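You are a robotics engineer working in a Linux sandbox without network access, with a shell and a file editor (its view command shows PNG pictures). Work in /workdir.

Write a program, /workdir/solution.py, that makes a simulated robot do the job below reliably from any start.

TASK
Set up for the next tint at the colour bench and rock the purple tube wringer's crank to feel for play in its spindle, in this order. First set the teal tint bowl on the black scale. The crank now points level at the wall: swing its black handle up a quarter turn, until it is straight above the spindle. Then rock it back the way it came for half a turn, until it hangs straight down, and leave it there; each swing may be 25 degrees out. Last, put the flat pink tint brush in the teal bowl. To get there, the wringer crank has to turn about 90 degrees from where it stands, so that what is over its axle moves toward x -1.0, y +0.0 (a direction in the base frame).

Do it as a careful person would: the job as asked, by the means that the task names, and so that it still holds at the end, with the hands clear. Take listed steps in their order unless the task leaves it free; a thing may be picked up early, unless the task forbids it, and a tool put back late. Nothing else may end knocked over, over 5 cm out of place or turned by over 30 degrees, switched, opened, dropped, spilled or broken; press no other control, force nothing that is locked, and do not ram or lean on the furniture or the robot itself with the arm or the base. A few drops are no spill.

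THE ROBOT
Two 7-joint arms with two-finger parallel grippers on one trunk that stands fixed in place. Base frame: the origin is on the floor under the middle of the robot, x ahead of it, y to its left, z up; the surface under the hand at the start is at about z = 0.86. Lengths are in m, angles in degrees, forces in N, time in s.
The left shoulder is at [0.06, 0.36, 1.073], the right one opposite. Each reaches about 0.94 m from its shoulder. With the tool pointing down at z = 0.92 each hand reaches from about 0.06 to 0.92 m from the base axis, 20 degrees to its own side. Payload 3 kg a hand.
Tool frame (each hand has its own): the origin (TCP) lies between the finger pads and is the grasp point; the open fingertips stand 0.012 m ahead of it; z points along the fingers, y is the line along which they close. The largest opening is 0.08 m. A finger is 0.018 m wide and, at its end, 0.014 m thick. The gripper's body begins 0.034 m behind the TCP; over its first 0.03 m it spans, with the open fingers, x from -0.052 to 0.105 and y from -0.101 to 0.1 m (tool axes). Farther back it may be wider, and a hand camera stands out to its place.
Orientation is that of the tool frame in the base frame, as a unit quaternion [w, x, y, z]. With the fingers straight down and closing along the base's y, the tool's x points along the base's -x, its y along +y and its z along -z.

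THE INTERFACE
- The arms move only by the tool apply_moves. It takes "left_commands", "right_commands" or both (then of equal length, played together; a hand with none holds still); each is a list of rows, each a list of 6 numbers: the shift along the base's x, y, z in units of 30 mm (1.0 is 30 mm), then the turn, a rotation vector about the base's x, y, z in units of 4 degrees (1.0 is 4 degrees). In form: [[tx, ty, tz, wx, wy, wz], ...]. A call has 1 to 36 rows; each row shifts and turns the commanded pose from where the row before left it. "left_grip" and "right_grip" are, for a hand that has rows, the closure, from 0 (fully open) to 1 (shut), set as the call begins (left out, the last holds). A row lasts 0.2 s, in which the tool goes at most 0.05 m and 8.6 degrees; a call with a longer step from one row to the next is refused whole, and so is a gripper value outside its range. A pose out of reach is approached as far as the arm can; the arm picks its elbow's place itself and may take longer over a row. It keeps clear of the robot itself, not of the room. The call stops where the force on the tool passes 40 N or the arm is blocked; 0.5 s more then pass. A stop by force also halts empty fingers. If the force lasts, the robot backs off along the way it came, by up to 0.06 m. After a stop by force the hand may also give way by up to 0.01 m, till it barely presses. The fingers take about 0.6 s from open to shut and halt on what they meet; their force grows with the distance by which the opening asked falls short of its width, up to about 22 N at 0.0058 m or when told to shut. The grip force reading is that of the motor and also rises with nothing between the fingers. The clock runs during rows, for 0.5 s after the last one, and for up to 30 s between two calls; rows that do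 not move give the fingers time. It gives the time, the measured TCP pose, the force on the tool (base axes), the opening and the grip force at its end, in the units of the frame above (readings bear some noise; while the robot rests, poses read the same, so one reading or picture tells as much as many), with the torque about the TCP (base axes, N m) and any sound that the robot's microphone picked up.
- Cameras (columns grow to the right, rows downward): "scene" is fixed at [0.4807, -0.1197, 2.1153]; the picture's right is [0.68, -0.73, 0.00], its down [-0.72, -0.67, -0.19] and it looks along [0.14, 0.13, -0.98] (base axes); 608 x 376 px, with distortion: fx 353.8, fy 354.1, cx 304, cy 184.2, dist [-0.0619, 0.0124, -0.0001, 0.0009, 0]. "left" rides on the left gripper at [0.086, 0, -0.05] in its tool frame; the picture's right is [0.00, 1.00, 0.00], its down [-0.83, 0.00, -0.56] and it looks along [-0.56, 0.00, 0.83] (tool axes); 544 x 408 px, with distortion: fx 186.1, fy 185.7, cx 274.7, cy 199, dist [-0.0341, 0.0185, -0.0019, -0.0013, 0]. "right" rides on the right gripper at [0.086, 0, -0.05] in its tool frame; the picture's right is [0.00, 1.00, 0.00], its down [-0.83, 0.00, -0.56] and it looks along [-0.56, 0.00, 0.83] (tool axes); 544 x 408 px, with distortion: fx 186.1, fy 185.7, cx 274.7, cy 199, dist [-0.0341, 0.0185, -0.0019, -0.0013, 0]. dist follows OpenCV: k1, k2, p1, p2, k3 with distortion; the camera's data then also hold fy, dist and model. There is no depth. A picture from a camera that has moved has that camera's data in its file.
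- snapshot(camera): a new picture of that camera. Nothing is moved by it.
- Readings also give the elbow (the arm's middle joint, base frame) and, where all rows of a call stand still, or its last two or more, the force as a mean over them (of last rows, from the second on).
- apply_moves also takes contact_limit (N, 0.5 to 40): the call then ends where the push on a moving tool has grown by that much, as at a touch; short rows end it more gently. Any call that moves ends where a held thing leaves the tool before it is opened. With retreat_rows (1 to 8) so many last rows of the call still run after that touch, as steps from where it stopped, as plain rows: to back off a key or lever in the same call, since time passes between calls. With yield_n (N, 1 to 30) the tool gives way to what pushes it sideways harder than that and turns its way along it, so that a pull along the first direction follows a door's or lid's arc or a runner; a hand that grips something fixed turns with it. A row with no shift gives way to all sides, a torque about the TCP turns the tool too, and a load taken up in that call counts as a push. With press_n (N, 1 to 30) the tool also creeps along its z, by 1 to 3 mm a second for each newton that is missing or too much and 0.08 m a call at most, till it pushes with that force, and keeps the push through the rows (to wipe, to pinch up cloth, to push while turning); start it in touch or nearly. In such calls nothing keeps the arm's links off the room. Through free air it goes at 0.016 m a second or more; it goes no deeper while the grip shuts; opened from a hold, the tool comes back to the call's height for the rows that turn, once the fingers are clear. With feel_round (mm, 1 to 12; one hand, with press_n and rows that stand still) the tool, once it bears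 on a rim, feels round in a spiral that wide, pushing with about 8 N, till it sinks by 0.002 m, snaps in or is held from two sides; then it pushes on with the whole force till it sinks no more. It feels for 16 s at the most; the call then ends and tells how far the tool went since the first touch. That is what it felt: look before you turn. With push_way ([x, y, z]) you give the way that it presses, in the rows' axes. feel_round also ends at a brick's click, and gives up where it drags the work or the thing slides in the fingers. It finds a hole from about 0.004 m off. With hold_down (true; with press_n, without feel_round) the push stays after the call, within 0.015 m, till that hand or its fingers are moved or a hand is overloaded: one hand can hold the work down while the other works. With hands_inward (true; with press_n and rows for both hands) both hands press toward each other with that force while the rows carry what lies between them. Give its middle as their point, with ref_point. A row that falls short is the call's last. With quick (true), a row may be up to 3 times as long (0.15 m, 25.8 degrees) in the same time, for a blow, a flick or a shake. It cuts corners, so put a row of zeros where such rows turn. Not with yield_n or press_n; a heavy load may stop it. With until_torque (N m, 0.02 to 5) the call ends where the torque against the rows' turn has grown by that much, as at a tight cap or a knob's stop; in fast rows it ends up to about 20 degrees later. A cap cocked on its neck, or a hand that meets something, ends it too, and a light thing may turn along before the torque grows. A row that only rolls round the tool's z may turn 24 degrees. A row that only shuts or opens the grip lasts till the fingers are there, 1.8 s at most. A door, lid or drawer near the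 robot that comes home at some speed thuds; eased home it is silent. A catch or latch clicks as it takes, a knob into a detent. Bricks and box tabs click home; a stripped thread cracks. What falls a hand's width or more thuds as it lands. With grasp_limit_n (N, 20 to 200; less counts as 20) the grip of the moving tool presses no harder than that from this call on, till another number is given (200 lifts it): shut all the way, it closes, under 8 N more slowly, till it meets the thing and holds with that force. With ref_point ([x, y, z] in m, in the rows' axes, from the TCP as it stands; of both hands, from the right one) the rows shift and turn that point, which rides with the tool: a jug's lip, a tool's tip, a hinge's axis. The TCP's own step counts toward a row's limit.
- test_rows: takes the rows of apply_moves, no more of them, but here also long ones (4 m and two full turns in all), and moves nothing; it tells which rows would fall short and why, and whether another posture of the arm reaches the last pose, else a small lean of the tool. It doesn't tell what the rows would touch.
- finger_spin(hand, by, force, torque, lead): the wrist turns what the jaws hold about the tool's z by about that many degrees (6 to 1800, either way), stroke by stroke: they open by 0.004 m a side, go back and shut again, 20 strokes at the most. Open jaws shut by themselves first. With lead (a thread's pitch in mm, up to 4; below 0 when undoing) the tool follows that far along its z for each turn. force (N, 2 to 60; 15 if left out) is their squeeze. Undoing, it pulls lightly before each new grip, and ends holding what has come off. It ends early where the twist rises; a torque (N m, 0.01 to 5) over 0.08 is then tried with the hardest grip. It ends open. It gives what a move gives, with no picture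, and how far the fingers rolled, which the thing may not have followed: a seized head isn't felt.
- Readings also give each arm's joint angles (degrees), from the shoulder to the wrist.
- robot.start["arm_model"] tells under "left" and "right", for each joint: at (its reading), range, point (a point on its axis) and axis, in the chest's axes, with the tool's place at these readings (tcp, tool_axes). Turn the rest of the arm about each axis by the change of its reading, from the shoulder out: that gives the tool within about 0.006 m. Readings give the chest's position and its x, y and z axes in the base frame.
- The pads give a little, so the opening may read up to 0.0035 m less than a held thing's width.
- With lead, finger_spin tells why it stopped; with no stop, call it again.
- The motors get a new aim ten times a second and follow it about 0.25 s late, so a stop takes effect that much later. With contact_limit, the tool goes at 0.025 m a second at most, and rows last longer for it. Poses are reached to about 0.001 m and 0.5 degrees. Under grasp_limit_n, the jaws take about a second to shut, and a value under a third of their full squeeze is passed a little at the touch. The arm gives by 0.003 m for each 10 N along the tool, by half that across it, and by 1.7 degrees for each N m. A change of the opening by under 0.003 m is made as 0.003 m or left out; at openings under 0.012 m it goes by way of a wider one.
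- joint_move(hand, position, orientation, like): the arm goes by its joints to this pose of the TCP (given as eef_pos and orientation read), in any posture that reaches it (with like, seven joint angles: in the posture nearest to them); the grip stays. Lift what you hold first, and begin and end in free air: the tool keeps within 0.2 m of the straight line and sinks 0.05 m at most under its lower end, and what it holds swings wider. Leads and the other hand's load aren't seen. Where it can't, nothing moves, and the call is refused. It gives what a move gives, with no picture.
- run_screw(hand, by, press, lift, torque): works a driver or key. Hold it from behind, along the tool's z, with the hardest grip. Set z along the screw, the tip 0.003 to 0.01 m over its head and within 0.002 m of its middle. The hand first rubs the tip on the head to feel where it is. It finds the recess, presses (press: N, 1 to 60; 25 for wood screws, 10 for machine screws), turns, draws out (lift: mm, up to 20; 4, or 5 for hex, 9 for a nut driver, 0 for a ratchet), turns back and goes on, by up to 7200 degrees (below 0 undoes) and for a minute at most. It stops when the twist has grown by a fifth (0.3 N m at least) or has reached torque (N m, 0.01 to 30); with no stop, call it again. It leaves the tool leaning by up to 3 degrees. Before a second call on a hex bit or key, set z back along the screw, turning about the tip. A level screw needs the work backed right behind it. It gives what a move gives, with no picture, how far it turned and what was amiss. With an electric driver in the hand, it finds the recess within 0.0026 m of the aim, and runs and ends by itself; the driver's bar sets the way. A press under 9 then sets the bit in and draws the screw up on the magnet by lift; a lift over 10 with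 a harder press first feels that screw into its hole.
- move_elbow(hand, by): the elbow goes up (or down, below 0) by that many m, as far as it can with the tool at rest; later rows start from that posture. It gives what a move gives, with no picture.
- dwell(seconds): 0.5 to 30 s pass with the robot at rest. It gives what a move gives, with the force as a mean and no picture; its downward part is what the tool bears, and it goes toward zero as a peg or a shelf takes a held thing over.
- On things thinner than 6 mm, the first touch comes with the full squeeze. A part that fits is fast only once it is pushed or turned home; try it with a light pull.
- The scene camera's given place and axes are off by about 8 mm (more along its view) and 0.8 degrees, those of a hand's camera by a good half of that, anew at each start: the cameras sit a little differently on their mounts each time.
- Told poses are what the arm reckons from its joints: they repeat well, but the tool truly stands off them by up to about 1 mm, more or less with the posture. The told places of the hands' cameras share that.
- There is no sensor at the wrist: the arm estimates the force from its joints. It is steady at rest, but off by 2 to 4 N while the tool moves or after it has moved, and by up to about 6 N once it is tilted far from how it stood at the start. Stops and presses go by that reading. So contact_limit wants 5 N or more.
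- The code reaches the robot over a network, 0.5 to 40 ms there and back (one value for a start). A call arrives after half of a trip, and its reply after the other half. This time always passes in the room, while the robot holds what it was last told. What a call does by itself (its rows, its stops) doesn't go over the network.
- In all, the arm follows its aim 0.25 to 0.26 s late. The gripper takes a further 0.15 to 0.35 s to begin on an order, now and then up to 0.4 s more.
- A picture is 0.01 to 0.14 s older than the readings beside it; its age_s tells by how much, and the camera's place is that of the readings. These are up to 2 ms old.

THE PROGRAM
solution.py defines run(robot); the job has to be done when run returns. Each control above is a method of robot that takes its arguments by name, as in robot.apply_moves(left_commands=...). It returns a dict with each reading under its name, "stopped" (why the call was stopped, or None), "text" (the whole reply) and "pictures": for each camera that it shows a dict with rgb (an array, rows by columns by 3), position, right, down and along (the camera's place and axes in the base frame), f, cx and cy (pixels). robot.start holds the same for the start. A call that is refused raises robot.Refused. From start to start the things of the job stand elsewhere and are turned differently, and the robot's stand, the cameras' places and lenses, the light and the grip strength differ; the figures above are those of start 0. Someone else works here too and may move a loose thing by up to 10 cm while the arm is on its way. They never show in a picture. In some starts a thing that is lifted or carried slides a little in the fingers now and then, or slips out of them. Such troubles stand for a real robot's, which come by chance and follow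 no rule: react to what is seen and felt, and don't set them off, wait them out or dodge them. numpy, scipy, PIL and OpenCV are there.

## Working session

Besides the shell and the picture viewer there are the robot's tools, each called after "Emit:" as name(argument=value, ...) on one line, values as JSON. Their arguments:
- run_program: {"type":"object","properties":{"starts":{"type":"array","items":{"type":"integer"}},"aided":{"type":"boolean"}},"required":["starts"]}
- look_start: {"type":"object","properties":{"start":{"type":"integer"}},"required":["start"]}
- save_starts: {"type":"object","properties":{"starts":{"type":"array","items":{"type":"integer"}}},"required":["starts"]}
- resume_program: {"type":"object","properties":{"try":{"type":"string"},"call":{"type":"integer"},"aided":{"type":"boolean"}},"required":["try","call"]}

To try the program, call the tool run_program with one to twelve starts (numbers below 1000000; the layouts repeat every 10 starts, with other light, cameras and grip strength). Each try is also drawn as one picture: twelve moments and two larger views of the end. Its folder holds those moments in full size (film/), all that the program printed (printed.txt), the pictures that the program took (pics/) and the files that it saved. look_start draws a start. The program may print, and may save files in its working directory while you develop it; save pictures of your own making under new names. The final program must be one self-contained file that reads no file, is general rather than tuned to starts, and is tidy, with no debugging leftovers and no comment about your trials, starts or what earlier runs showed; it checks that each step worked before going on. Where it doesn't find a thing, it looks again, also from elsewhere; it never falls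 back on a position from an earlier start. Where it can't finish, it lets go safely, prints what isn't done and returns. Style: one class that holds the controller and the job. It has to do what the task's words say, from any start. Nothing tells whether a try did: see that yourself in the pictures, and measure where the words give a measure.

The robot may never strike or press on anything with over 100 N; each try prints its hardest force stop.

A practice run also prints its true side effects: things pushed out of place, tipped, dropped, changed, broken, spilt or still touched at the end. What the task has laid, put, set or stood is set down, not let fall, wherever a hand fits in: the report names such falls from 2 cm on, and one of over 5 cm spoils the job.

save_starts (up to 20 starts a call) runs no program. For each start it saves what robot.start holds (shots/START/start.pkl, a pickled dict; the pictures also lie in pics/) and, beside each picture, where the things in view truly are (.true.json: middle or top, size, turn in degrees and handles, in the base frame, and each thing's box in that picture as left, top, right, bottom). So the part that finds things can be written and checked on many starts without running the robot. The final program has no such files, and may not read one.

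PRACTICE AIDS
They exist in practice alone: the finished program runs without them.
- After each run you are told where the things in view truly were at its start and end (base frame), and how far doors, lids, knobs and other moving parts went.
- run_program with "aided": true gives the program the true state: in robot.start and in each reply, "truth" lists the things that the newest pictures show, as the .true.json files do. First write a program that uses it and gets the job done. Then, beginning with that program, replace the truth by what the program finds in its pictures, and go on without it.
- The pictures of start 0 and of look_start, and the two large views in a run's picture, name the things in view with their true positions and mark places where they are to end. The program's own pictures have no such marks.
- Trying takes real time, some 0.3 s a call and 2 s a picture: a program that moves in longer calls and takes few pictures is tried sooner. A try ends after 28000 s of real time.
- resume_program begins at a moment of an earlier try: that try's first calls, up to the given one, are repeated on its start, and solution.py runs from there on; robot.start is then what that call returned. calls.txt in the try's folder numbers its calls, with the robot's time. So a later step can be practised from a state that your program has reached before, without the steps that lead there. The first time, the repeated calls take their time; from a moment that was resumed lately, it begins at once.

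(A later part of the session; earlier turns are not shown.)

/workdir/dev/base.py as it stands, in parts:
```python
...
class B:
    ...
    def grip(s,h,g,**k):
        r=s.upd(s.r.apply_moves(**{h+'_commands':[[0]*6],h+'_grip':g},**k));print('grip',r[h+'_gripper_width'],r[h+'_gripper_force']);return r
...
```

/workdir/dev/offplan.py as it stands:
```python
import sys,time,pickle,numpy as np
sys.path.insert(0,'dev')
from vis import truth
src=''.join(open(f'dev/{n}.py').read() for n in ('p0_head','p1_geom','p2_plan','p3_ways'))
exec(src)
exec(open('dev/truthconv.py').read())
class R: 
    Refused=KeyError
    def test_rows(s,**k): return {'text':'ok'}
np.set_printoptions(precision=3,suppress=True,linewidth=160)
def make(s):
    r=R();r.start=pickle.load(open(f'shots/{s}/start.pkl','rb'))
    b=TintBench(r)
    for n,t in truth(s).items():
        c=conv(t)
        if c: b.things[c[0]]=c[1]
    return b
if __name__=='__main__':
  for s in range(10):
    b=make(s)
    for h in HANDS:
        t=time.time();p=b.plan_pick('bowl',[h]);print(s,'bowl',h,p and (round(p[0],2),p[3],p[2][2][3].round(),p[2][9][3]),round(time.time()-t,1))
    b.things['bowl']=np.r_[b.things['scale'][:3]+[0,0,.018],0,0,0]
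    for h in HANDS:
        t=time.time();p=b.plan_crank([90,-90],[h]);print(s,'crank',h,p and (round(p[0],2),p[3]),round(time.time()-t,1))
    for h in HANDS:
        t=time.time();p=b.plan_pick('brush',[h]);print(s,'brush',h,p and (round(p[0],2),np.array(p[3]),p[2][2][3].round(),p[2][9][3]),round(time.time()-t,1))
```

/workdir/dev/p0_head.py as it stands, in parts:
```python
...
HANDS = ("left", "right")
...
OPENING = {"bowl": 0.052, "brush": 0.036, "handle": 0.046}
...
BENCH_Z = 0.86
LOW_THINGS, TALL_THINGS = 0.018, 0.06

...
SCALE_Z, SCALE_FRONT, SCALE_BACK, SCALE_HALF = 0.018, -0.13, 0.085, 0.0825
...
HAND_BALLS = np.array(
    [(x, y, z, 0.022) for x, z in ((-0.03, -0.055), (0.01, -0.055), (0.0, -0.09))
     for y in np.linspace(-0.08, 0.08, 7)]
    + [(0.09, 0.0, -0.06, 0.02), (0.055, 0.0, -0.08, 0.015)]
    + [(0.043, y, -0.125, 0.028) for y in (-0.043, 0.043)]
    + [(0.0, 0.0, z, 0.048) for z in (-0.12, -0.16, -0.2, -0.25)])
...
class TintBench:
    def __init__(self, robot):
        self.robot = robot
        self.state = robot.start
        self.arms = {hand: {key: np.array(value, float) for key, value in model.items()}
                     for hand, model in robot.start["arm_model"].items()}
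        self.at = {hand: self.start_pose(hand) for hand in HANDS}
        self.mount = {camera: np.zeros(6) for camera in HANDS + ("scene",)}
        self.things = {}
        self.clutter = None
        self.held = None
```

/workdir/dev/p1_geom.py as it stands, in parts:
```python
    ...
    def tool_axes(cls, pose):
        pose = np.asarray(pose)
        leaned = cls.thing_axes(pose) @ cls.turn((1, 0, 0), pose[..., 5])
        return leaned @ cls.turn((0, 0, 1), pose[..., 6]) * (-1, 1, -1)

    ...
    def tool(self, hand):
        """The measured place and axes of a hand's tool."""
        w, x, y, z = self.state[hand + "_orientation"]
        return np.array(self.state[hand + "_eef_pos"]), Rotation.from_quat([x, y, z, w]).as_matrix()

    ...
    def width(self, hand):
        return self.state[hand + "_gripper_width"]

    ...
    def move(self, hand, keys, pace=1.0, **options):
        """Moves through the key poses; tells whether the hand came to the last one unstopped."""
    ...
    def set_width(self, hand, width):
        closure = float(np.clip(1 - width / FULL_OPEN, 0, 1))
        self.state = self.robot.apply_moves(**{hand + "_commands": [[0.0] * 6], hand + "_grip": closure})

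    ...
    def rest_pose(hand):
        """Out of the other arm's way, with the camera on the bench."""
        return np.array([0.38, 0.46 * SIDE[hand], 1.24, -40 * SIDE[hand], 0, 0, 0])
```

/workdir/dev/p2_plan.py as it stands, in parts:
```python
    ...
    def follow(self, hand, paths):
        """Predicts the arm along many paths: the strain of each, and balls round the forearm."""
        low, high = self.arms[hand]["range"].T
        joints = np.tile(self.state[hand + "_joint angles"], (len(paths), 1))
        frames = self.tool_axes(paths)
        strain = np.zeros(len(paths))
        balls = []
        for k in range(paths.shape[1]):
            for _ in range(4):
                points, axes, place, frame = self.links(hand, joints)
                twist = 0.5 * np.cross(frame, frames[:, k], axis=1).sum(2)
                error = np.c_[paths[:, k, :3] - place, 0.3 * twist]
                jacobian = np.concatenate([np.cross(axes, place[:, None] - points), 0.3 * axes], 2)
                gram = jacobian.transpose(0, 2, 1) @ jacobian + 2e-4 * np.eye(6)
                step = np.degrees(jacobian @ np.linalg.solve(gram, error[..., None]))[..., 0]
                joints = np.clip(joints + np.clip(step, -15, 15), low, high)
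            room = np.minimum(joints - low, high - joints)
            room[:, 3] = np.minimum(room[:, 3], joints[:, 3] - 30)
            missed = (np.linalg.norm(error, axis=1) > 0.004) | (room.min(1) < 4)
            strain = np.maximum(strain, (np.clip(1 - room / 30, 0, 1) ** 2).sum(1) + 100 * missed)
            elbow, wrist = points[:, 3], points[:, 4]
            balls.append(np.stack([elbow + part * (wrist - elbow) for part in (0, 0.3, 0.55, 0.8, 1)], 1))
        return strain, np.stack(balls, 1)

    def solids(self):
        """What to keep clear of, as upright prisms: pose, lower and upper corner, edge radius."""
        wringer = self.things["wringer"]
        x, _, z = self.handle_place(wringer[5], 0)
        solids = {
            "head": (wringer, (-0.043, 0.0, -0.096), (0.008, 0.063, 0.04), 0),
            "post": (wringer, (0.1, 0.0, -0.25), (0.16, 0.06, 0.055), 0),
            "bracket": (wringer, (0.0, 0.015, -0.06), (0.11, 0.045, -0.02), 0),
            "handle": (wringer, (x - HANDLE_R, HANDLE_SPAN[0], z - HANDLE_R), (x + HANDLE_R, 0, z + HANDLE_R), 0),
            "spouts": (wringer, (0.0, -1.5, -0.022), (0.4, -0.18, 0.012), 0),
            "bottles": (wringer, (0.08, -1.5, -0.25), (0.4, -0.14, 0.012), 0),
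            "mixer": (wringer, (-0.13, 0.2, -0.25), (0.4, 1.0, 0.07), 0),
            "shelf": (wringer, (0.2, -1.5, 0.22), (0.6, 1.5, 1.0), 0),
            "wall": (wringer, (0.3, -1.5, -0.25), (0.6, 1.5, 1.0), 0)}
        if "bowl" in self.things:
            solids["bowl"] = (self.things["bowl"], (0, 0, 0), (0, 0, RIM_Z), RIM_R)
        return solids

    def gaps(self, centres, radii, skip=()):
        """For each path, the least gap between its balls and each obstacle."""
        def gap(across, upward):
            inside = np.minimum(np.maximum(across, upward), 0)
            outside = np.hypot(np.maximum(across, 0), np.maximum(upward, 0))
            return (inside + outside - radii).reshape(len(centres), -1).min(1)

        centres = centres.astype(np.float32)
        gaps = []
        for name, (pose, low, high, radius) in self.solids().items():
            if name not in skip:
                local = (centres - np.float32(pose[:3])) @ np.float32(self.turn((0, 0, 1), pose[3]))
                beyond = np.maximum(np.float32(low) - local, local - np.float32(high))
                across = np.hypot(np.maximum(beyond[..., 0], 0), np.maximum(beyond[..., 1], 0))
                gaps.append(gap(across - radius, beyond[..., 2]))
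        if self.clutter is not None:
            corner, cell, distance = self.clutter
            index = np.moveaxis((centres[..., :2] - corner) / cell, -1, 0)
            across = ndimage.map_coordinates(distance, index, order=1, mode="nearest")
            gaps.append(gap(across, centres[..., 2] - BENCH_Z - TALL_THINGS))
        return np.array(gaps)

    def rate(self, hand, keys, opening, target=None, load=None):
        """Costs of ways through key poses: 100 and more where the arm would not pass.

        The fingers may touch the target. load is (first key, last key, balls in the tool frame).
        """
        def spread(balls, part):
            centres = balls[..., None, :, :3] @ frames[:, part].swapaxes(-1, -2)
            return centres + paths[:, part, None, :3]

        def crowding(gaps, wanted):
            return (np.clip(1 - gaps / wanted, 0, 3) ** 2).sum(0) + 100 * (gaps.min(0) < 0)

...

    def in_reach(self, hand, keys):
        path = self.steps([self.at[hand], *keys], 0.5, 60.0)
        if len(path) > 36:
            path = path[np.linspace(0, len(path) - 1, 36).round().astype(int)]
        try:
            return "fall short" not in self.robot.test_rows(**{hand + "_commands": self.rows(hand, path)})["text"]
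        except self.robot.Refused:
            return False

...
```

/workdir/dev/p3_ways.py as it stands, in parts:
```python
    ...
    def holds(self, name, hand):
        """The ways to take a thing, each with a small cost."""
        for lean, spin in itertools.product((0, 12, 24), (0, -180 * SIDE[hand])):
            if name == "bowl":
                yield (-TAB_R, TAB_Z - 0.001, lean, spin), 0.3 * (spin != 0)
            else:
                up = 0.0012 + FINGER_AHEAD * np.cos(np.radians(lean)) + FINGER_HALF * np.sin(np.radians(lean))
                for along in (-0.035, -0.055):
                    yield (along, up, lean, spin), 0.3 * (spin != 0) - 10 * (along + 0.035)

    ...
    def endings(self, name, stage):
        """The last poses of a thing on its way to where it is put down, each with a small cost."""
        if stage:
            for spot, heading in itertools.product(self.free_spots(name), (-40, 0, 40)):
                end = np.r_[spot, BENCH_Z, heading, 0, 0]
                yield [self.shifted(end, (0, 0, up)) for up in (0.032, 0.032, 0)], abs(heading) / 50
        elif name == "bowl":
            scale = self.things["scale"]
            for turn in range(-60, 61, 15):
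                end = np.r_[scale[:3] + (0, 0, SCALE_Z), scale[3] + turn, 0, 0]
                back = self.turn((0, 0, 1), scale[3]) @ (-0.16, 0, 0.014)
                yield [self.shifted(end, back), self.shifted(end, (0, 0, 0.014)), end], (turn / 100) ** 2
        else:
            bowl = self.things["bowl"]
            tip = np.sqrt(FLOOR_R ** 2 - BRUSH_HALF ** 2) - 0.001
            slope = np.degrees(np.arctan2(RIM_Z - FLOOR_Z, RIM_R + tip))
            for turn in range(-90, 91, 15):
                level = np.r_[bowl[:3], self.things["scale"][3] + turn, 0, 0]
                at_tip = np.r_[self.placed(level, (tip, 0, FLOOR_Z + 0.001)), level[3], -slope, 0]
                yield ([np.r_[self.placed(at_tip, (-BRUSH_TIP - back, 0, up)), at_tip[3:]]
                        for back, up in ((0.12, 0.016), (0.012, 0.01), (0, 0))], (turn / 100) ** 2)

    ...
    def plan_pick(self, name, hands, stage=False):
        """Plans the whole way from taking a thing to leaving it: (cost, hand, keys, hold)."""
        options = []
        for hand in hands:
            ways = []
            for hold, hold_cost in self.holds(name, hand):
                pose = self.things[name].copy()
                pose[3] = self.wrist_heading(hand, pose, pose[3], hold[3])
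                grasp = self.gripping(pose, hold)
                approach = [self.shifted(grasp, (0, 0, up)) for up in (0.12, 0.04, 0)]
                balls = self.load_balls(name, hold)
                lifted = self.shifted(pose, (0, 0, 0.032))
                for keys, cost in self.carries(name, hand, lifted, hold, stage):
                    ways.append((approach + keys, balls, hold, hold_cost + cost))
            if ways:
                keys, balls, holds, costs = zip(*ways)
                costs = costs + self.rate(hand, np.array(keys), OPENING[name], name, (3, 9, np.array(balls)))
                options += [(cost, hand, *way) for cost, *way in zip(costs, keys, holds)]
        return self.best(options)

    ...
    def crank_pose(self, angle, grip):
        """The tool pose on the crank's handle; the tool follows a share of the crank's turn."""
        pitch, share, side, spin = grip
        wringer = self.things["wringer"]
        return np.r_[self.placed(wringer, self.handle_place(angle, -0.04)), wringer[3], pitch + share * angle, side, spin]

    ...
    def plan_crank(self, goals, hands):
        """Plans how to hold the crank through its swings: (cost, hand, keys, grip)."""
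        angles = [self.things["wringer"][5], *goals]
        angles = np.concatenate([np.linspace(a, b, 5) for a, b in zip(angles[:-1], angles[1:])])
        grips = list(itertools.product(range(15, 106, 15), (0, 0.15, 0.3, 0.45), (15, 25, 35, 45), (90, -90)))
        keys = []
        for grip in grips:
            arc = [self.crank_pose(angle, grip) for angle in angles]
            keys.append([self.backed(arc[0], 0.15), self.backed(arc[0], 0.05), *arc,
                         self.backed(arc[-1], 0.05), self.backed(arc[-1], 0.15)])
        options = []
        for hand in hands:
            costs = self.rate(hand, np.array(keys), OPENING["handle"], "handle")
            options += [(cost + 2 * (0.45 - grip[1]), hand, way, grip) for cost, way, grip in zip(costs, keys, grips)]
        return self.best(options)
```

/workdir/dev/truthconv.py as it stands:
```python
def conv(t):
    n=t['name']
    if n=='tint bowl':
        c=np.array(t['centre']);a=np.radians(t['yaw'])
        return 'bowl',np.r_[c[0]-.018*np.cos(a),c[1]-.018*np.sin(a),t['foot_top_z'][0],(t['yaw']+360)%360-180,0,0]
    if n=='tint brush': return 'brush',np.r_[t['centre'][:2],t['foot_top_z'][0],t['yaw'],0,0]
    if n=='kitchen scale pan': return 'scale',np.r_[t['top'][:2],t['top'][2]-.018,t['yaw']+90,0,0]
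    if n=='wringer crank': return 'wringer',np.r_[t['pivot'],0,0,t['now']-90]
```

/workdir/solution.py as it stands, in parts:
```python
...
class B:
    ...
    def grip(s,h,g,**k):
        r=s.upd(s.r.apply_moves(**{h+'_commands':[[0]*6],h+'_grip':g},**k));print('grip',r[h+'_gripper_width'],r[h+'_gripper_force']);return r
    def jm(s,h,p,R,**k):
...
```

View /workdir/pics/t.png

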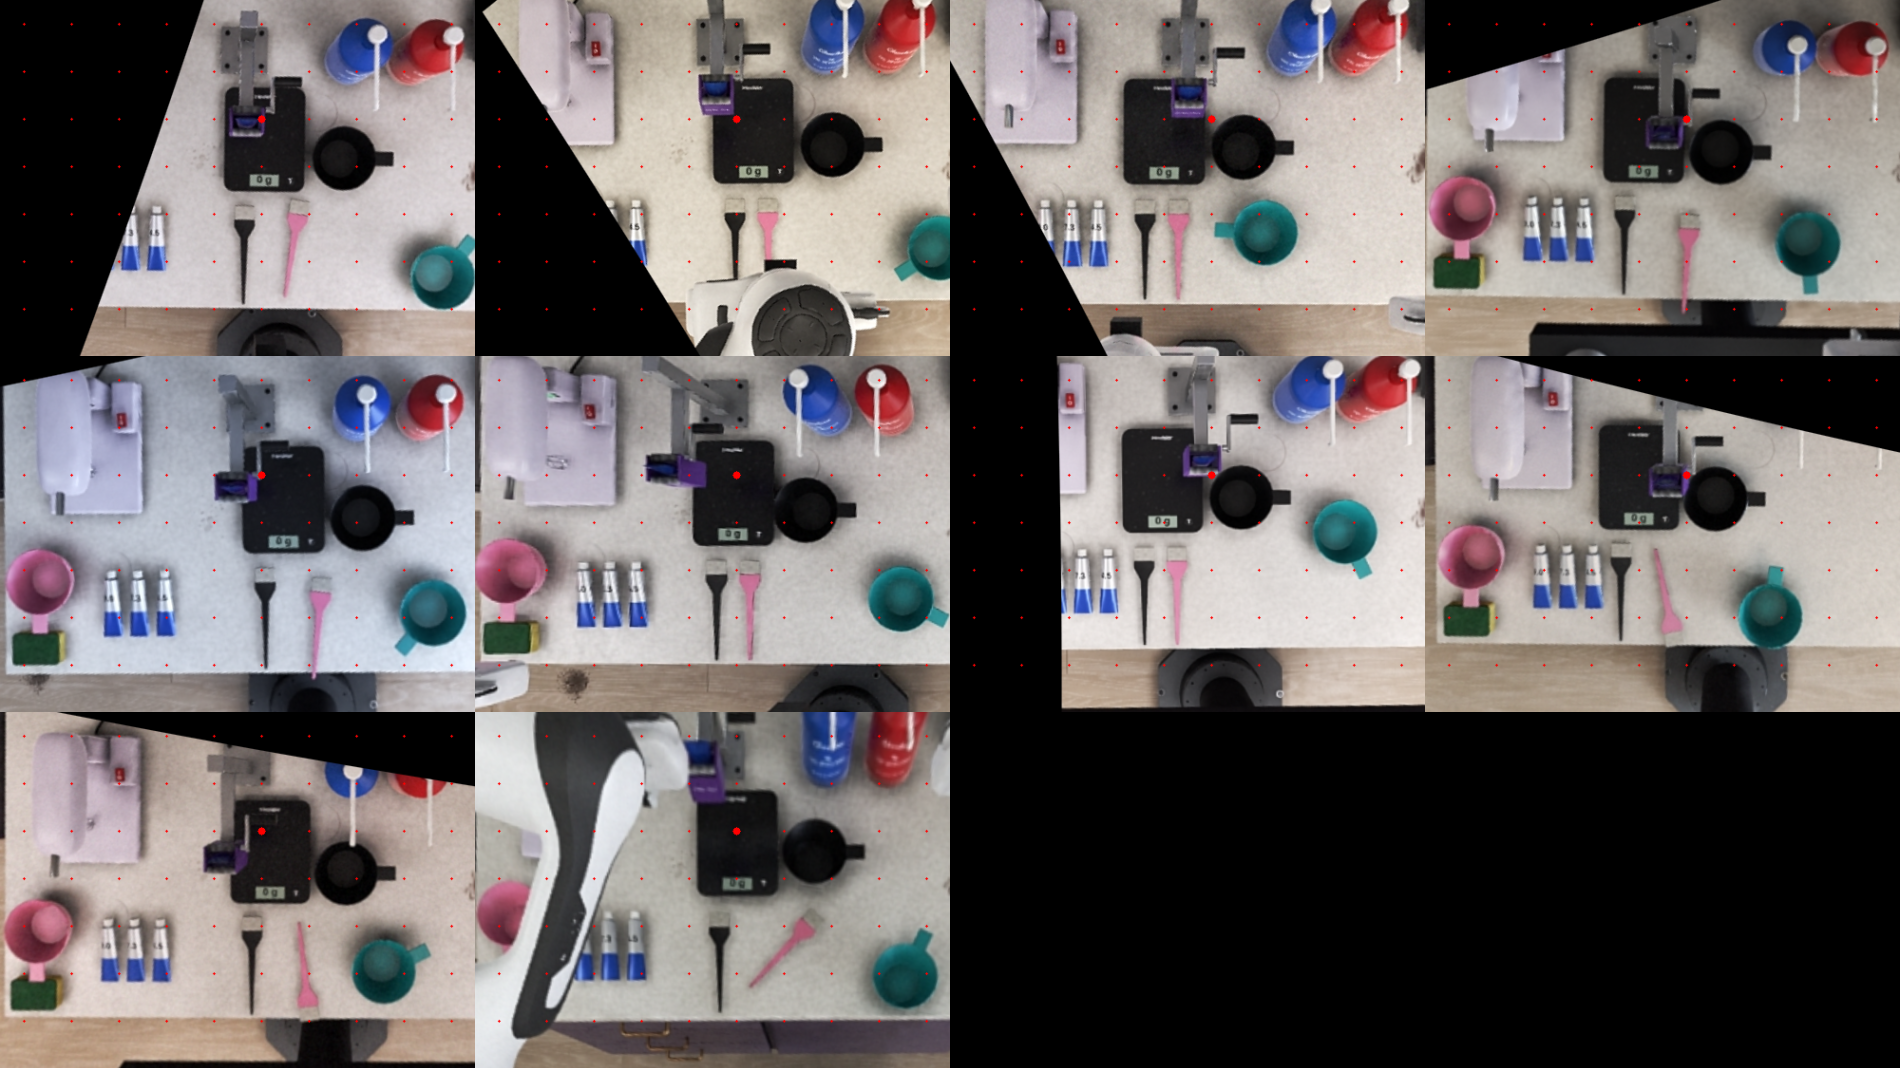

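```bash
cd /workdir; python3 - <<'E'
s=open('dev/p2_plan.py').read()
s=s.replace('(-0.13, 0.2, -0.25), (0.4, 1.0, 0.07)','(-0.09, 0.24, -0.25), (0.4, 1.0, 0.07)')
s=s.replace('''        if "bowl" in self.things:''','''        solids["scale"] = (self.things["scale"], (SCALE_FRONT, -SCALE_HALF, 0), (SCALE_BACK, SCALE_HALF, SCALE_Z), 0)
        if "bowl" in self.things:''')
s=s.replace('''        if self.clutter is not None:
            corner, cell, distance = self.clutter
            index = np.moveaxis((centres[..., :2] - corner) / cell, -1, 0)
            across = ndimage.map_coordinates(distance, index, order=1, mode="nearest")
            gaps.append(gap(across, centres[..., 2] - BENCH_Z - TALL_THINGS))
''','''        cells = np.clip(((centres[..., :2] - MAP_LOW) / MAP_CELL).round().astype(int), 0, np.subtract(MAP_SHAPE, 1))
        for height, distance in self.clutter.items():
            gaps.append(gap(distance[cells[..., 0], cells[..., 1]], centres[..., 2] - BENCH_Z - height))
''')
a=s.index('    def rate(');b=s.index('    def in_reach')
s=s[:a]+'''    def crowding(self, paths, opening, target, load=None):
        """Costs of how near the hand, and a load on part of each path, come to the things around."""
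        def spread(balls, part=slice(None)):
            return balls[..., None, :, :3] @ frames[:, part].swapaxes(-1, -2) + paths[:, part, None, :3]

        frames = self.tool_axes(paths)
        fingers = np.array([(0, sign * (opening / 2 + out), z, 0.009) for sign in (-1, 1)
                            for out, z in ((0.007, 0.003), (0.008, -0.01), (0.016, -0.025))])
        body = spread(HAND_BALLS)
        over_bench = (body[..., 2] - HAND_BALLS[:, 3]).min((1, 2)) - BENCH_Z - FLAT_THINGS
        cost = self.tightness(self.gaps(body, HAND_BALLS[:, 3], [target] * (target == "bowl")), 0.035)
        cost += self.tightness(over_bench[None], 0.01)
        cost += self.tightness(self.gaps(spread(fingers), fingers[:, 3], [target], TALL_THINGS), 0.02)
        if load:
            part, balls = load
            gaps = self.gaps(spread(balls, part), balls[:, None, :, 3], ["bowl", "scale"], TALL_THINGS)
            cost += self.tightness(gaps + 0.006, 0.02)
        return cost

    @staticmethod
    def tightness(gaps, wanted):
        return (np.clip(1 - gaps / wanted, 0, 3) ** 2).sum(0) + 100 * (gaps.min(0) < 0)

    def rate(self, hand, keys, costs, target, load=None):
        """Adds to the costs of ways through key poses: 100 and more where the arm would not pass.

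        The fingers may touch the target. load is (first key, last key, balls in the tool frame).
        """
        first, last, balls = load or (0, 0, None)
        rough = costs + self.crowding(keys, OPENING[target], target, load and (slice(first, last + 1), balls))
        tried = np.argsort(rough)[:600]
        keys = np.concatenate([np.tile(self.at[hand], (len(tried), 1, 1)), keys[tried]], 1)
        change = np.abs(np.diff(keys, axis=1))
        length = np.linalg.norm(change[..., :3], axis=2) + 0.002 * change[..., 3:].max(2)
        counts = (length.max(0) / 0.05).astype(int) + 1
        paths = np.concatenate([np.linspace(keys[:, k], keys[:, k + 1], count + 1, axis=1)[:, 1:]
                                for k, count in enumerate(counts)], 1)
        ends = np.cumsum(counts)
        load = load and (slice(ends[first] - 1, ends[last]), balls[tried])
        strain, forearm = self.follow(hand, paths)
        total = np.full(len(costs), 1000.0)
        total[tried] = (costs[tried] + 0.2 * length.sum(1) + strain + self.crowding(paths, OPENING[target], target, load)
                        + self.tightness(self.gaps(forearm, 0.085), 0.03))
        return total

'''+s[b:]
s=s.replace('def gaps(self, centres, radii, skip=()):','def gaps(self, centres, radii, skip=(), lowest=0.0):')
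s=s.replace('''self.clutter.items():
            gaps.append(gap(distance''','''self.clutter.items():
            if height >= lowest:
                gaps.append(gap(distance''')
open('dev/p2_plan.py','w').write(s)
s=open('dev/p0_head.py').read()
s=s.replace('LOW_THINGS, TALL_THINGS = 0.018, 0.06','FLAT_THINGS, LOW_THINGS, TALL_THINGS = 0.008, 0.02, 0.058\nMAP_LOW, MAP_CELL, MAP_SHAPE = (0.15, -0.7), 0.004, (240, 350)')
s=s.replace('self.clutter = None','self.clutter = {}')
open('dev/p0_head.py','w').write(s)
s=open('dev/p3_ways.py').read()
s=s.replace('costs + self.rate(hand, np.array(keys), OPENING[name], name,','self.rate(hand, np.array(keys), np.array(costs), name,')
s=s.replace('''            costs = self.rate(hand, np.array(keys), OPENING["handle"], "handle")
            options += [(cost + 2 * (0.45 - grip[1]), hand''','''            costs = self.rate(hand, np.array(keys), 2 * (0.45 - np.array(grips)[:, 1]), "handle")
            options += [(cost, hand''')
s=s.replace('(0, 12, 24)','(0, 10, 18, 24)').replace('(-0.035, -0.055)','(-0.035, -0.055, -0.07)').replace('range(-90, 91, 15)','range(-80, 81, 20)')
open('dev/p3_ways.py','w').write(s)
s=open('dev/offplan.py').read()
s=s.replace("    return b\n","    fakeclutter(b)\n    return b\n")
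open('dev/offplan.py','w').write(s)
E
cat >> dev/truthconv.py <<'E'
def fakeclutter(b):
    X,Y=np.meshgrid(MAP_LOW[0]+MAP_CELL*np.arange(MAP_SHAPE[0]),MAP_LOW[1]+MAP_CELL*np.arange(MAP_SHAPE[1]),indexing='ij')
    s=b.things['scale'];w=b.things['wringer']
    tall=(np.hypot(X-s[0]+.056,Y-s[1]+.16)<.068)|(np.hypot(X-w[0]+.21,Y-w[1]-.47)<.07)
    low=tall|((abs(X-w[0]+.25)<.07)&(abs(Y-w[1]-.27)<.08))
    b.clutter={LOW_THINGS:ndimage.distance_transform_edt(~low)*MAP_CELL,TALL_THINGS:ndimage.distance_transform_edt(~tall)*MAP_CELL}
E
python3 dev/offplan.py | sed 's/np.float64//g' | grep -v crank
```

```text
0 bowl left None 0.8
0 bowl right ((0.39), (-0.085, 0.051, 24, 0), (143.0), (0.0)) 0.7
0 brush left ((0.67), array([-0.055,  0.016, 24.   ,  0.   ]), (-8.0), (20.0)) 1.2
0 brush right ((0.85), array([-0.055,  0.016, 24.   ,  0.   ]), (-8.0), (20.0)) 1.4
1 bowl left ((0.34), (-0.085, 0.051, 10, 0), (-58.0), (14.999999999999986)) 0.6
1 bowl right ((0.52), (-0.085, 0.051, 0, 0), (-58.0), (15.0)) 0.6
1 brush left ((0.78), array([-0.055,  0.015, 18.   ,  0.   ]), (0.0), (19.99999999999997)) 1.3
1 brush right ((0.57), array([-0.055,  0.015, 18.   ,  0.   ]), (0.0), (20.0)) 1.5
2 bowl left ((0.28), (-0.085, 0.051, 24, 0), (-94.0), (1.4210854715202004e-14)) 0.7
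2 bowl right None 0.6
2 brush left ((0.7), array([-0.055,  0.016, 24.   ,  0.   ]), (-0.0), (-20.000000000000007)) 1.2
2 brush right None 1.3
3 bowl left ((0.67), (-0.085, 0.051, 0, 0), (5.0), (-14.999999999999986)) 0.6
3 bowl right ((0.9), (-0.085, 0.051, 10, 0), (5.0), (-15.0)) 0.5
3 brush left None 1.2
3 brush right ((1.25), array([-0.07 ,  0.015, 18.   ,  0.   ]), (-3.0), (0.0)) 1.2
4 bowl left ((0.28), (-0.085, 0.051, 24, 0), (-41.0), (2.842170943040401e-14)) 0.5
4 bowl right ((0.56), (-0.085, 0.051, 10, 0), (-41.0), (15.0)) 0.6
4 brush left ((0.54), array([-0.055,  0.015, 18.   ,  0.   ]), (-6.0), (20.000000000000014)) 1.2
4 brush right ((0.62), array([-0.055,  0.015, 18.   ,  0.   ]), (-6.0), (20.0)) 1.4
5 bowl left None 0.7
5 bowl right ((0.47), (-0.085, 0.051, 18, 0), (64.0), (15.0)) 0.8
5 brush left ((0.83), array([-0.055,  0.016, 24.   ,  0.   ]), (0.0), (1.4210854715202004e-14)) 1.5
5 brush right ((0.83), array([-0.055,  0.016, 24.   ,  0.   ]), (0.0), (0.0)) 1.4
6 bowl left ((0.56), (-0.085, 0.051, 18, 0), (26.0), (-7.105427357601002e-15)) 0.7
6 bowl right ((0.37), (-0.085, 0.051, 18, 0), (26.0), (0.0)) 0.6
6 brush left ((1.5), array([-0.055,  0.015, 18.   ,  0.   ]), (0.0), (0.0)) 1.2
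6 brush right ((2.13), array([-0.07 ,  0.016, 24.   ,  0.   ]), (0.0), (20.0)) 1.5
7 bowl left ((0.65), (-0.085, 0.051, 10, 0), (-187.0), (0.0)) 0.7
7 bowl right ((1.02), (-0.085, 0.051, 24, 0), (173.0), (15.0)) 0.7
7 brush left ((1.38), array([-0.07 ,  0.015, 10.   ,  0.   ]), (-168.0), (0.0)) 1.4
7 brush right None 1.4
8 bowl left ((0.59), (-0.085, 0.051, 10, 0), (-243.0), (15.0)) 0.8
8 bowl right ((0.34), (-0.085, 0.051, 24, 0), (117.0), (0.0)) 0.7
8 brush left ((1.44), array([-0.07 ,  0.015, 10.   ,  0.   ]), (-173.0), (40.00000000000003)) 1.4
8 brush right ((1.42), array([-0.07 ,  0.015, 10.   ,  0.   ]), (187.0), (40.0)) 1.4
9 bowl left ((0.67), (-0.085, 0.051, 10, 0), (-206.0), (15.000000000000014)) 0.7
9 bowl right ((0.48), (-0.085, 0.051, 18, 0), (154.0), (15.0)) 0.7
9 brush left ((1.19), array([-0.07 ,  0.015, 18.   ,  0.   ]), (-43.0), (20.00000000000003)) 1.5
9 brush right None 1.4
```

```bash
cd /workdir; cat > dev/exp1.py <<'E'
np.set_printoptions(precision=4,suppress=True,linewidth=200)
class Dev(TintBench):
    def tr(s,r=None,cams=()):
        r=r or s.state
        for c in cams: r=s.robot.snapshot(camera=c)
        s.raw=getattr(s,'raw',{})
        for t in r.get('truth',[]):
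            c=conv(t)
            if c and (c[0] not in s.things or c[0] in('wringer','scale') or np.linalg.norm(c[1][:2]-s.things[c[0]][:2])<.13 or (c[0]==s.held and s.near(c[1]))):
                if c[0] in s.things and c[0] in ('bowl','brush') and c[0]!=s.held and sum(u['name']==t['name'] for u in r['truth'])>1:
                    if min(np.linalg.norm(conv(u)[1][:2]-s.things[c[0]][:2]) for u in r['truth'] if u['name']==t['name'])<np.linalg.norm(c[1][:2]-s.things[c[0]][:2])-1e-9: continue
                s.things[c[0]]=c[1];s.raw[c[0]]=t
    def near(s,p):
        return np.linalg.norm(p[:2]-s.exp[:2])<.05
    def show(s,h,tag,name=None):
        st=s.state
        print(tag,st['t'],h,'err',(np.array(st[h+'_eef_pos'])-s.at[h][:3]).round(4),'q',st[h+'_joint angles'],'F',st[h+'_force'],'w',st[h+'_gripper_width'],st[h+'_gripper_force'],st['stopped'],[l for l in st['text'].split('\n') if 'sound' in l or 'heard' in l])
        if name:
            for t in st.get('truth',[]):
                if t['name']==name and np.linalg.norm(np.array(t['centre'])-s.at[h][:3])<.16: print('     ',{k:t.get(k) for k in('centre','yaw','tilt','foot_top_z','now')})
    def put(s,name):
        T='tint '+name
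        s.tr(cams=['scene'])
        cost,h,keys,hold=s.plan_pick(name,HANDS);print(name,cost,h,hold,keys[2],keys[9])
        for i in range(3):
            s.set_width(h,OPENING[name]);s.move(h,keys[:1]);p=s.things[name].copy();s.tr(cams=[h]);s.show(h,'above',T)
            if np.abs(p-s.things[name])[:3].max()<.003:
                s.move(h,keys[1:2],.6);s.tr(cams=[h]);s.show(h,'hover',T)
                if np.abs(p-s.things[name])[:3].max()<.003:break
            print('MOVED',p,s.things[name])
            cost,h,keys,hold=s.plan_pick(name,[h])
        s.move(h,keys[2:3],.3,contact_limit=8);s.show(h,'down',T)
        s.set_width(h,0);s.show(h,'shut',T)
        s.move(h,keys[3:4],.3);s.show(h,'lift',T);s.robot.snapshot(camera=h)
        for k in range(4,8):
            if not s.move(h,keys[k:k+1],.5):break
            s.show(h,'carry',T)
        s.show(h,'entry',T);s.robot.snapshot(camera=h);s.robot.snapshot(camera=[x for x in HANDS if x!=h][0])
        s.move(h,keys[8:9],.3);s.show(h,'over',T);s.robot.snapshot(camera=h)
        s.move(h,keys[9:10],.15,contact_limit=6);s.show(h,'set',T)
        s.set_width(h,OPENING[name]);s.show(h,'open',T)
        s.move(h,keys[10:],.5);s.show(h,'away',T);r=s.robot.snapshot(camera=h)
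        sc=s.things['scale']
        for t in r['truth']:
            if t['name']==T and np.linalg.norm(np.array(t['centre'][:2])-sc[:2])<.1: s.things[name]=conv(t)[1];print('END',t,conv(t)[1]-sc)
        s.move(h,[s.rest_pose(h)]);s.show(h,'rest')
    def crank(s):
        cost,h,keys,grip=s.plan_crank([90,-90],['right']);print('crank',cost,h,grip)
        T='wringer crank'
        s.set_width(h,OPENING['handle']);s.move(h,keys[:1]);s.show(h,'far',T);s.robot.snapshot(camera=h)
        s.move(h,keys[1:2],.5);s.show(h,'near',T);s.robot.snapshot(camera=h)
        s.move(h,keys[2:3],.3,contact_limit=8);s.show(h,'at',T)
        s.set_width(h,0);s.show(h,'shut',T);s.robot.snapshot(camera=h)
        for a,b in ((0,45),(45,90),(90,45),(45,0),(0,-45),(-45,-88)):
            s.move(h,[s.crank_pose(x,grip) for x in np.linspace(a,b,10)[1:]],.3);s.show(h,f'a{b}',T)
            if b in(90,-88):s.robot.snapshot(camera=h)
        s.set_width(h,OPENING['handle']);s.show(h,'open',T)
        s.move(h,keys[-2:],.5);s.show(h,'away',T);s.tr(cams=[h])
        s.move(h,[s.rest_pose(h)]);s.show(h,'rest')
def run(robot):
    b=Dev(robot);b.tr();fakeclutter(b)
    for h in HANDS:b.move(h,[b.rest_pose(h)]);robot.snapshot(camera=h)
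    b.put('bowl');b.crank();b.put('brush')
E
cat dev/p0_head.py dev/p1_geom.py dev/p2_plan.py dev/p3_ways.py dev/truthconv.py dev/exp1.py > solution.py
```

```text
(no output)
```

Emit:
run_program(starts=[0], aided=true)

```text
start 0: the program ran to its end; ended at 104 s after 70 calls; force stops 0; side effects: tint brush was let fall 2 cm into its place; picture: runs/005_start0/film.png
truly, at the start (base frame, m): tint bowl middle [0.495, -0.262, 0.888], turned -37.0 degrees; kitchen scale pan top [0.778, 0.115, 0.878], turned -90.0 degrees; wringer crank middle [0.838, 0.1, 1.108], turned to 90.0 degrees (shut 0.0, open 360.0); tint brush middle [0.529, 0.052, 0.863], turned -8.0 degrees
truly, at the end (base frame, m): tint bowl middle [0.497, -0.264, 0.888], turned -37.0 degrees; kitchen scale pan top [0.778, 0.115, 0.878], turned -90.0 degrees; wringer crank middle [0.799, 0.1, 1.069], turned to -0.5 degrees (shut 0.0, open 360.0); tint brush middle [0.48, -0.009, 0.863], turned -4.0 degrees; sponge middle [0.46, 0.6, 0.876]; colour cream tube middle [0.546, 0.45, 0.869], turned -90.0 degrees; colour cream tube middle [0.546, 0.395, 0.869], turned -90.0 degrees; colour cream tube middle [0.546, 0.34, 0.869], turned -90.0 degrees; tint bowl middle [0.582, 0.58, 0.888], turned 180.0 degrees
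truly, parts that move: wringer crank turns from 0 (shut) to 360 (open) degrees: 90 at the start, -0.7 to 173.1 on the way, -0.5 at the end; 30 vol developer pump slides from 0 (shut) to 13 (open) mm: -0 at the start, -0 to -0 on the way, -0 at the end; foil feed button slides from 0 (shut) to 3 (open) mm: -0 at the start, -0 to -0 on the way, -0 at the end; 20 vol developer pump slides from 0 (shut) to 13 (open) mm: -0 at the start, -0 to -0 on the way, -0 at the end; far left top colour drawer slides from 0 (shut) to 352 (open) mm: 0.3 at the start, 0.3 to 0.3 on the way, 0.3 at the end; kitchen scale tare button slides from 0 (shut) to 2 (open) mm: -0 at the start, -0 to -0 on the way, -0 at the end; mixer switch turns from -12 (shut) to 12 (open) degrees: -12 at the start, -12 to -12 on the way, -12 at the end
'foot_top_z': [0.86, 0.867], 'now': None}
hover 83.8 left err [0.0007 0.0005 0.    ] q [48.2, 10.7, -13.3, 131.0, 3.8, 38.7, 24.1] F [2.4, 0.0, 1.5] w 0.0364 0.0 None []
      {'centre': [0.529, 0.052, 0.863], 'yaw': -8.0, 'tilt': 0, 'foot_top_z': [0.86, 0.867], 'now': None}
      {'centre': [0.515, 0.155, 0.863], 'yaw': 0.0, 'tilt': 0, 'foot_top_z': [0.86, 0.867], 'now': None}
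down 86.2 left err [-0.     -0.0002  0.0002] q [50.4, 15.6, -15.0, 131.7, 7.4, 33.1, 22.0] F [1.2, 0.7, 0.1] w 0.0364 0.0 None []
      {'centre': [0.529, 0.052, 0.863], 'yaw': -8.0, 'tilt': 0, 'foot_top_z': [0.86, 0.867], 'now': None}
      {'centre': [0.515, 0.155, 0.863], 'yaw': 0.0, 'tilt': 0, 'foot_top_z': [0.86, 0.867], 'now': None}
shut 87.3 left err [-0.0001 -0.0002  0.0001] q [50.4, 15.6, -15.0, 131.7, 7.4, 33.1, 22.0] F [1.1, 0.8, 0.3] w 0.0111 22.2 None []
      {'centre': [0.529, 0.052, 0.864], 'yaw': -8.0, 'tilt': 0, 'foot_top_z': [0.86, 0.867], 'now': None}
      {'centre': [0.515, 0.155, 0.863], 'yaw': 0.0, 'tilt': 0, 'foot_top_z': [0.86, 0.867], 'now': None}
lift 88.6 left err [-0.0003  0.0001  0.0006] q [50.7, 11.7, -15.7, 131.1, 5.0, 38.0, 23.2] F [-0.8, -0.2, 0.5] w 0.0111 21.7 None []
      {'centre': [0.529, 0.052, 0.892], 'yaw': -8.0, 'tilt': 4, 'foot_top_z': [0.881, 0.904], 'now': None}
      {'centre': [0.515, 0.155, 0.863], 'yaw': 0.0, 'tilt': 0, 'foot_top_z': [0.86, 0.867], 'now': None}
The left hand stopped short: stopped in row 6 (left hand): the held thing left the tool; the commanded pose is now the measured one
entry 90.2 left err [0. 0. 0.] q [55.0, 12.7, -10.2, 122.2, 9.0, 51.9, 33.1] F [1.1, 2.1, 1.6] w 0.0 16.1 stopped in row 6 (left hand): the held thing left the tool; the commanded pose is now the measured one []
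      {'centre': [0.48, -0.009, 0.863], 'yaw': -4.0, 'tilt': 0, 'foot_top_z': [0.86, 0.867], 'now': None}
over 94.8 left err [-0.0006  0.0018  0.0002] q [55.2, 43.6, 0.1, 70.0, 22.8, 83.8, 49.2] F [1.2, 2.9, 0.3] w 0.0 15.5 None []
set 96.2 left err [ 0.0008 -0.0009  0.0004] q [54.8, 46.4, 0.2, 67.3, 22.7, 84.3, 49.1] F [0.6, 1.2, 0.6] w 0.0 16.0 None []
open 97.3 left err [ 0.0008 -0.0009  0.0005] q [54.8, 46.4, 0.2, 67.3, 22.7, 84.3, 49.1] F [0.8, 1.0, 0.4] w 0.036 0.1 None []
away 99.8 left err [-0.     -0.0005 -0.0005] q [64.0, 25.9, 1.7, 90.1, 25.3, 77.7, 57.2] F [1.0, 1.1, -0.4] w 0.036 0.1 None []
rest 104.3 left err [ 0.0009  0.0004 -0.0009] q [43.1, -54.6, -35.4, 128.0, -28.4, 99.7, -24.4] F [0.2, 1.9, -0.4] w 0.036 0.0 None []
```

```bash
cd /workdir; grep -v "0.515, 0.155" runs/005_start0/printed.txt | cut -c1-220 | head -70; ls runs/005_start0/pics/*.png | xargs -n1 basename | tr '\n' ' '
```

```text
bowl 0.35541465546317236 right (-0.085, 0.051, 18, 0) [  0.5485  -0.3023   0.911  143.      18.       0.       0.    ] [ 0.6959  0.093   0.929  15.     18.      0.      0.    ]
above 12.0 right err [-0.0006  0.0011  0.0012] q [81.6, 3.5, -79.8, 121.8, 15.2, 72.5, -148.2] F [-2.6, 0.6, -1.1] w 0.052 0.1 None []
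      {'centre': [0.495, -0.262, 0.888], 'yaw': -37.0, 'tilt': 0, 'foot_top_z': [0.86, 0.916], 'now': None}
hover 13.6 right err [ 0.0005 -0.0014 -0.0011] q [68.4, 18.6, -68.1, 125.4, 30.5, 66.4, -161.0] F [-1.8, -0.3, 0.3] w 0.052 0.1 None []
      {'centre': [0.495, -0.262, 0.888], 'yaw': -37.0, 'tilt': 0, 'foot_top_z': [0.86, 0.916], 'now': None}
down 15.8 right err [-0.0002 -0.0001  0.0005] q [63.5, 23.1, -62.3, 126.4, 35.4, 63.2, -164.6] F [-1.2, -0.3, 1.6] w 0.052 0.0 None []
      {'centre': [0.495, -0.262, 0.888], 'yaw': -37.0, 'tilt': 0, 'foot_top_z': [0.86, 0.916], 'now': None}
shut 17.0 right err [-0.0002 -0.0001  0.0004] q [63.5, 23.1, -62.3, 126.4, 35.4, 63.2, -164.7] F [-1.1, -0.4, 1.5] w 0.0294 22.1 None []
      {'centre': [0.495, -0.262, 0.888], 'yaw': -38.0, 'tilt': 0, 'foot_top_z': [0.86, 0.916], 'now': None}
The right hand stopped short: stopped in row 4 (right hand): the held thing left the tool; the commanded pose is now the measured one
lift 18.0 right err [0. 0. 0.] q [67.5, 19.4, -66.9, 125.6, 31.2, 65.9, -160.8] F [-0.7, -1.1, -1.6] w 0.0 15.2 stopped in row 4 (right hand): the held thing left the tool; the commanded pose is now the measured one []
      {'centre': [0.497, -0.264, 0.888], 'yaw': -37.0, 'tilt': 0, 'foot_top_z': [0.86, 0.916], 'now': None}
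carry 20.4 right err [0.0005 0.0003 0.0002] q [84.0, 15.1, -73.9, 132.7, 42.4, 53.0, -123.1] F [-0.9, -0.5, -1.8] w 0.0 14.7 None []
      {'centre': [0.497, -0.264, 0.888], 'yaw': -37.0, 'tilt': 0, 'foot_top_z': [0.86, 0.916], 'now': None}
carry 23.5 right err [-0.001   0.0002  0.0002] q [108.8, 30.4, -74.3, 130.8, 60.7, 36.0, -55.0] F [-0.4, 0.0, -1.1] w 0.0 15.2 None []
carry 25.6 right err [ 0.0005 -0.0004 -0.0004] q [108.1, 52.2, -71.3, 110.7, 58.3, 45.0, -3.7] F [-1.6, -0.7, -1.9] w 0.0 15.0 None []
carry 26.5 right err [-0.0004  0.0003 -0.0003] q [108.2, 52.1, -71.3, 110.7, 58.3, 44.9, -3.7] F [-1.9, -0.6, -2.1] w 0.0 15.1 None []
entry 26.5 right err [-0.0004  0.0003 -0.0003] q [108.2, 52.1, -71.3, 110.7, 58.3, 44.9, -3.7] F [-1.9, -0.6, -2.1] w 0.0 15.1 None []
over 30.2 right err [-0.0001 -0.0004 -0.0002] q [78.0, 62.5, -62.8, 78.4, 57.0, 54.3, -3.7] F [-0.2, 0.5, -1.0] w 0.0 14.9 None []
set 31.6 right err [-0.0002 -0.0003  0.0004] q [77.6, 63.3, -61.8, 78.6, 57.4, 53.1, -3.9] F [-0.3, 0.6, -0.8] w 0.0 15.6 None []
open 32.9 right err [0.0004 0.0005 0.0005] q [77.5, 63.4, -61.8, 78.3, 57.4, 53.2, -3.8] F [0.2, 0.7, -1.5] w 0.0515 0.0 None []
away 35.5 right err [-0.0005  0.0003 -0.0004] q [109.3, 48.3, -78.3, 109.4, 53.2, 50.9, -3.8] F [-1.2, 0.7, -0.2] w 0.0515 0.0 None []
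rest 39.6 right err [ 0.0008  0.0002 -0.0007] q [120.0, 46.9, -153.0, 129.5, 19.6, 93.5, -79.3] F [-1.3, -0.3, -0.5] w 0.0515 0.0 None []
crank 2.917080680239116 right (60, 0.15, 15, 90)
far 45.2 right err [-0.0008  0.0001  0.0002] q [89.7, 44.2, -67.9, 95.0, 65.2, 10.9, -105.7] F [1.6, 0.8, -1.1] w 0.0455 0.1 None []
      {'centre': [0.838, 0.1, 1.108], 'yaw': None, 'tilt': None, 'foot_top_z': None, 'now': 90.0}
near 47.0 right err [-0.0001 -0.0002 -0.    ] q [70.6, 57.8, -59.0, 72.8, 64.0, 14.6, -98.7] F [2.3, 3.6, -0.3] w 0.0455 0.0 None []
      {'centre': [0.838, 0.1, 1.108], 'yaw': None, 'tilt': None, 'foot_top_z': None, 'now': 90.0}
at 49.7 right err [-0.     -0.0001  0.0003] q [60.8, 67.2, -58.3, 56.5, 60.9, 17.8, -90.3] F [1.2, 1.6, -1.4] w 0.0455 0.0 None []
      {'centre': [0.838, 0.1, 1.108], 'yaw': None, 'tilt': None, 'foot_top_z': None, 'now': 90.0}
shut 51.3 right err [-0.      0.0001  0.0004] q [60.6, 67.1, -58.1, 56.4, 61.0, 18.0, -90.3] F [1.5, 0.9, -0.6] w 0.0175 22.1 None []
      {'centre': [0.838, 0.1, 1.108], 'yaw': None, 'tilt': None, 'foot_top_z': None, 'now': 90.6}
a45 53.9 right err [ 0.0003 -0.0001 -0.0005] q [64.8, 65.2, -59.9, 61.4, 64.6, 10.9, -95.6] F [1.6, 3.4, -9.2] w 0.0175 22.9 None []
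      {'centre': [0.827, 0.1, 1.135], 'yaw': None, 'tilt': None, 'foot_top_z': None, 'now': 133.9}
a90 56.4 right err [ 0.0022 -0.0002  0.0008] q [69.7, 59.6, -55.4, 70.1, 67.8, -0.9, -105.6] F [5.2, 3.8, -7.2] w 0.0175 21.2 None []
      {'centre': [0.804, 0.1, 1.146], 'yaw': None, 'tilt': None, 'foot_top_z': None, 'now': 173.1}
a45 58.9 right err [-0.0053 -0.0002  0.0043] q [65.5, 63.2, -58.6, 63.2, 63.4, 10.4, -96.4] F [-7.0, 0.1, -3.7] w 0.0175 21.5 None []
      {'centre': [0.822, 0.1, 1.139], 'yaw': None, 'tilt': None, 'foot_top_z': None, 'now': 142.7}
a0 61.4 right err [0.0036 0.     0.0039] q [59.8, 67.7, -58.7, 54.8, 59.7, 18.9, -88.6] F [5.1, 3.8, 5.2] w 0.0177 21.4 None []
      {'centre': [0.837, 0.1, 1.113], 'yaw': None, 'tilt': None, 'foot_top_z': None, 'now': 97.6}
a-45 64.0 right err [ 0.0005 -0.0011  0.0018] q [62.8, 65.4, -57.2, 61.0, 63.1, 22.6, -92.1] F [4.4, 1.3, 7.3] w 0.0177 22.6 None []
      {'centre': [0.827, 0.1, 1.082], 'yaw': None, 'tilt': None, 'foot_top_z': None, 'now': 47.2}
a-88 66.5 right err [ 0.0007 -0.0009 -0.0028] q [68.3, 61.0, -57.2, 70.2, 61.5, 25.7, -91.8] F [6.6, -1.4, 2.8] w 0.0177 22.0 None []
      {'centre': [0.799, 0.1, 1.069], 'yaw': None, 'tilt': None, 'foot_top_z': None, 'now': -0.7}
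open 68.5 right err [ 0.0008 -0.0009 -0.0025] q [68.3, 60.9, -57.1, 70.2, 61.3, 25.6, -91.7] F [0.1, 1.2, -0.8] w 0.0458 0.0 None []
      {'centre': [0.799, 0.1, 1.069], 'yaw': None, 'tilt': None, 'foot_top_z': None, 'now': -0.5}
away 70.8 right err [-0.0017  0.0019 -0.0083] q [93.7, 40.3, -70.7, 99.4, 55.4, 22.9, -95.5] F [1.4, 0.8, 0.0] w 0.0458 0.1 None []
      {'centre': [0.799, 0.1, 1.069], 'yaw': None, 'tilt': None, 'foot_top_z': None, 'now': -0.5}
rest 74.7 right err [0.0005 0.001  0.0002] q [117.2, 47.6, -151.5, 128.9, 21.0, 95.0, -80.6] F [-0.1, 1.5, 0.5] w 0.0458 0.1 None []
brush 0.28765400754777265 left (-0.035, np.float64(0.0132), 0, 0) [ 0.4943  0.0569  0.8732 -8.      0.      0.      0.    ] [  0.3967  -0.2532   0.9428   0.     -28.219    0.       0.    ]
above 82.3 left err [-0.0003  0.     -0.0008] q [49.4, 2.5, -14.5, 128.0, 0.8, 49.7, 26.3] F [0.2, 1.4, -0.2] w 0.0364 0.0 None []
      {'centre': [0.529, 0.052, 0.863], 'yaw': -8.0, 'tilt': 0, 'foot_top_z': [0.86, 0.867], 'now': None}
hover 83.8 left err [0.0007 0.0005 0.    ] q [48.2, 10.7, -13.3, 131.0, 3.8, 38.7, 24.1] F [2.4, 0.0, 1.5] w 0.0364 0.0 None []
      {'centre': [0.529, 0.052, 0.863], 'yaw': -8.0, 'tilt': 0, 'foot_top_z': [0.86, 0.867], 'now': None}
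down 86.2 left err [-0.     -0.0002  0.0002] q [50.4, 15.6, -15.0, 131.7, 7.4, 33.1, 22.0] F [1.2, 0.7, 0.1] w 0.0364 0.0 None []
      {'centre': [0.529, 0.052, 0.863], 'yaw': -8.0, 'tilt': 0, 'foot_top_z': [0.86, 0.867], 'now': None}
shut 87.3 left err [-0.0001 -0.0002  0.0001] q [50.4, 15.6, -15.0, 131.7, 7.4, 33.1, 22.0] F [1.1, 0.8, 0.3] w 0.0111 22.2 None []
      {'centre': [0.529, 0.052, 0.864], 'yaw': -8.0, 'tilt': 0, 'foot_top_z': [0.86, 0.867], 'now': None}
lift 88.6 left err [-0.0003  0.0001  0.0006] q [50.7, 11.7, -15.7, 131.1, 5.0, 38.0, 23.2] F [-0.8, -0.2, 0.5] w 0.0111 21.7 None []
      {'centre': [0.529, 0.052, 0.892], 'yaw': -8.0, 'tilt': 4, 'foot_top_z': [0.881, 0.904], 'now': None}
The left hand stopped short: stopped in row 6 (left hand): the held thing left the tool; the commanded pose is now the measured one
entry 90.2 left err [0. 0. 0.] q [55.0, 12.7, -10.2, 122.2, 9.0, 51.9, 33.1] F [1.1, 2.1, 1.6] w 0.0 16.1 stopped in row 6 (left hand): the held thing left the tool; the commanded pose is now the measured one []
      {'centre': [0.48, -0.009, 0.863], 'yaw': -4.0, 'tilt': 0, 'foot_top_z': [0.86, 0.867], 'now': None}
over 94.8 left err [-0.0006  0.0018  0.0002] q [55.2, 43.6, 0.1, 70.0, 22.8, 83.8, 49.2] F [1.2, 2.9, 0.3] w 0.0 15.5 None []
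set 96.2 left err [ 0.0008 -0.0009  0.0004] q [54.8, 46.4, 0.2, 67.3, 22.7, 84.3, 49.1] F [0.6, 1.2, 0.6] w 0.0 16.0 None []
open 97.3 left err [ 0.0008 -0.0009  0.0005] q [54.8, 46.4, 0.2, 67.3, 22.7, 84.3, 49.1] F [0.8, 1.0, 0.4] w 0.036 0.1 None []
away 99.8 left err [-0.     -0.0005 -0.0005] q [64.0, 25.9, 1.7, 90.1, 25.3, 77.7, 57.2] F [1.0, 1.1, -0.4] w 0.036 0.1 None []
rest 104.3 left err [ 0.0009  0.0004 -0.0009] q [43.1, -54.6, -35.4, 128.0, -28.4, 99.7, -24.4] F [0.2, 1.9, -0.4] w 0.036 0.0 None []
000_left.png 000_right.png 000_scene.png 002_left.png 005_right.png 006_scene.png 011_right.png 013_right.png 018_right.png 024_right.png 025_left.png 028_right.png 033_right.png 039_right.png 042_right.png 045_right.png 049_right.png 056_right.png 060_right.png 062_scene.png 067_left.png 069_left.png 074_left.png 076_left.png 077_right.png 080_left.png 085_left.png 
```

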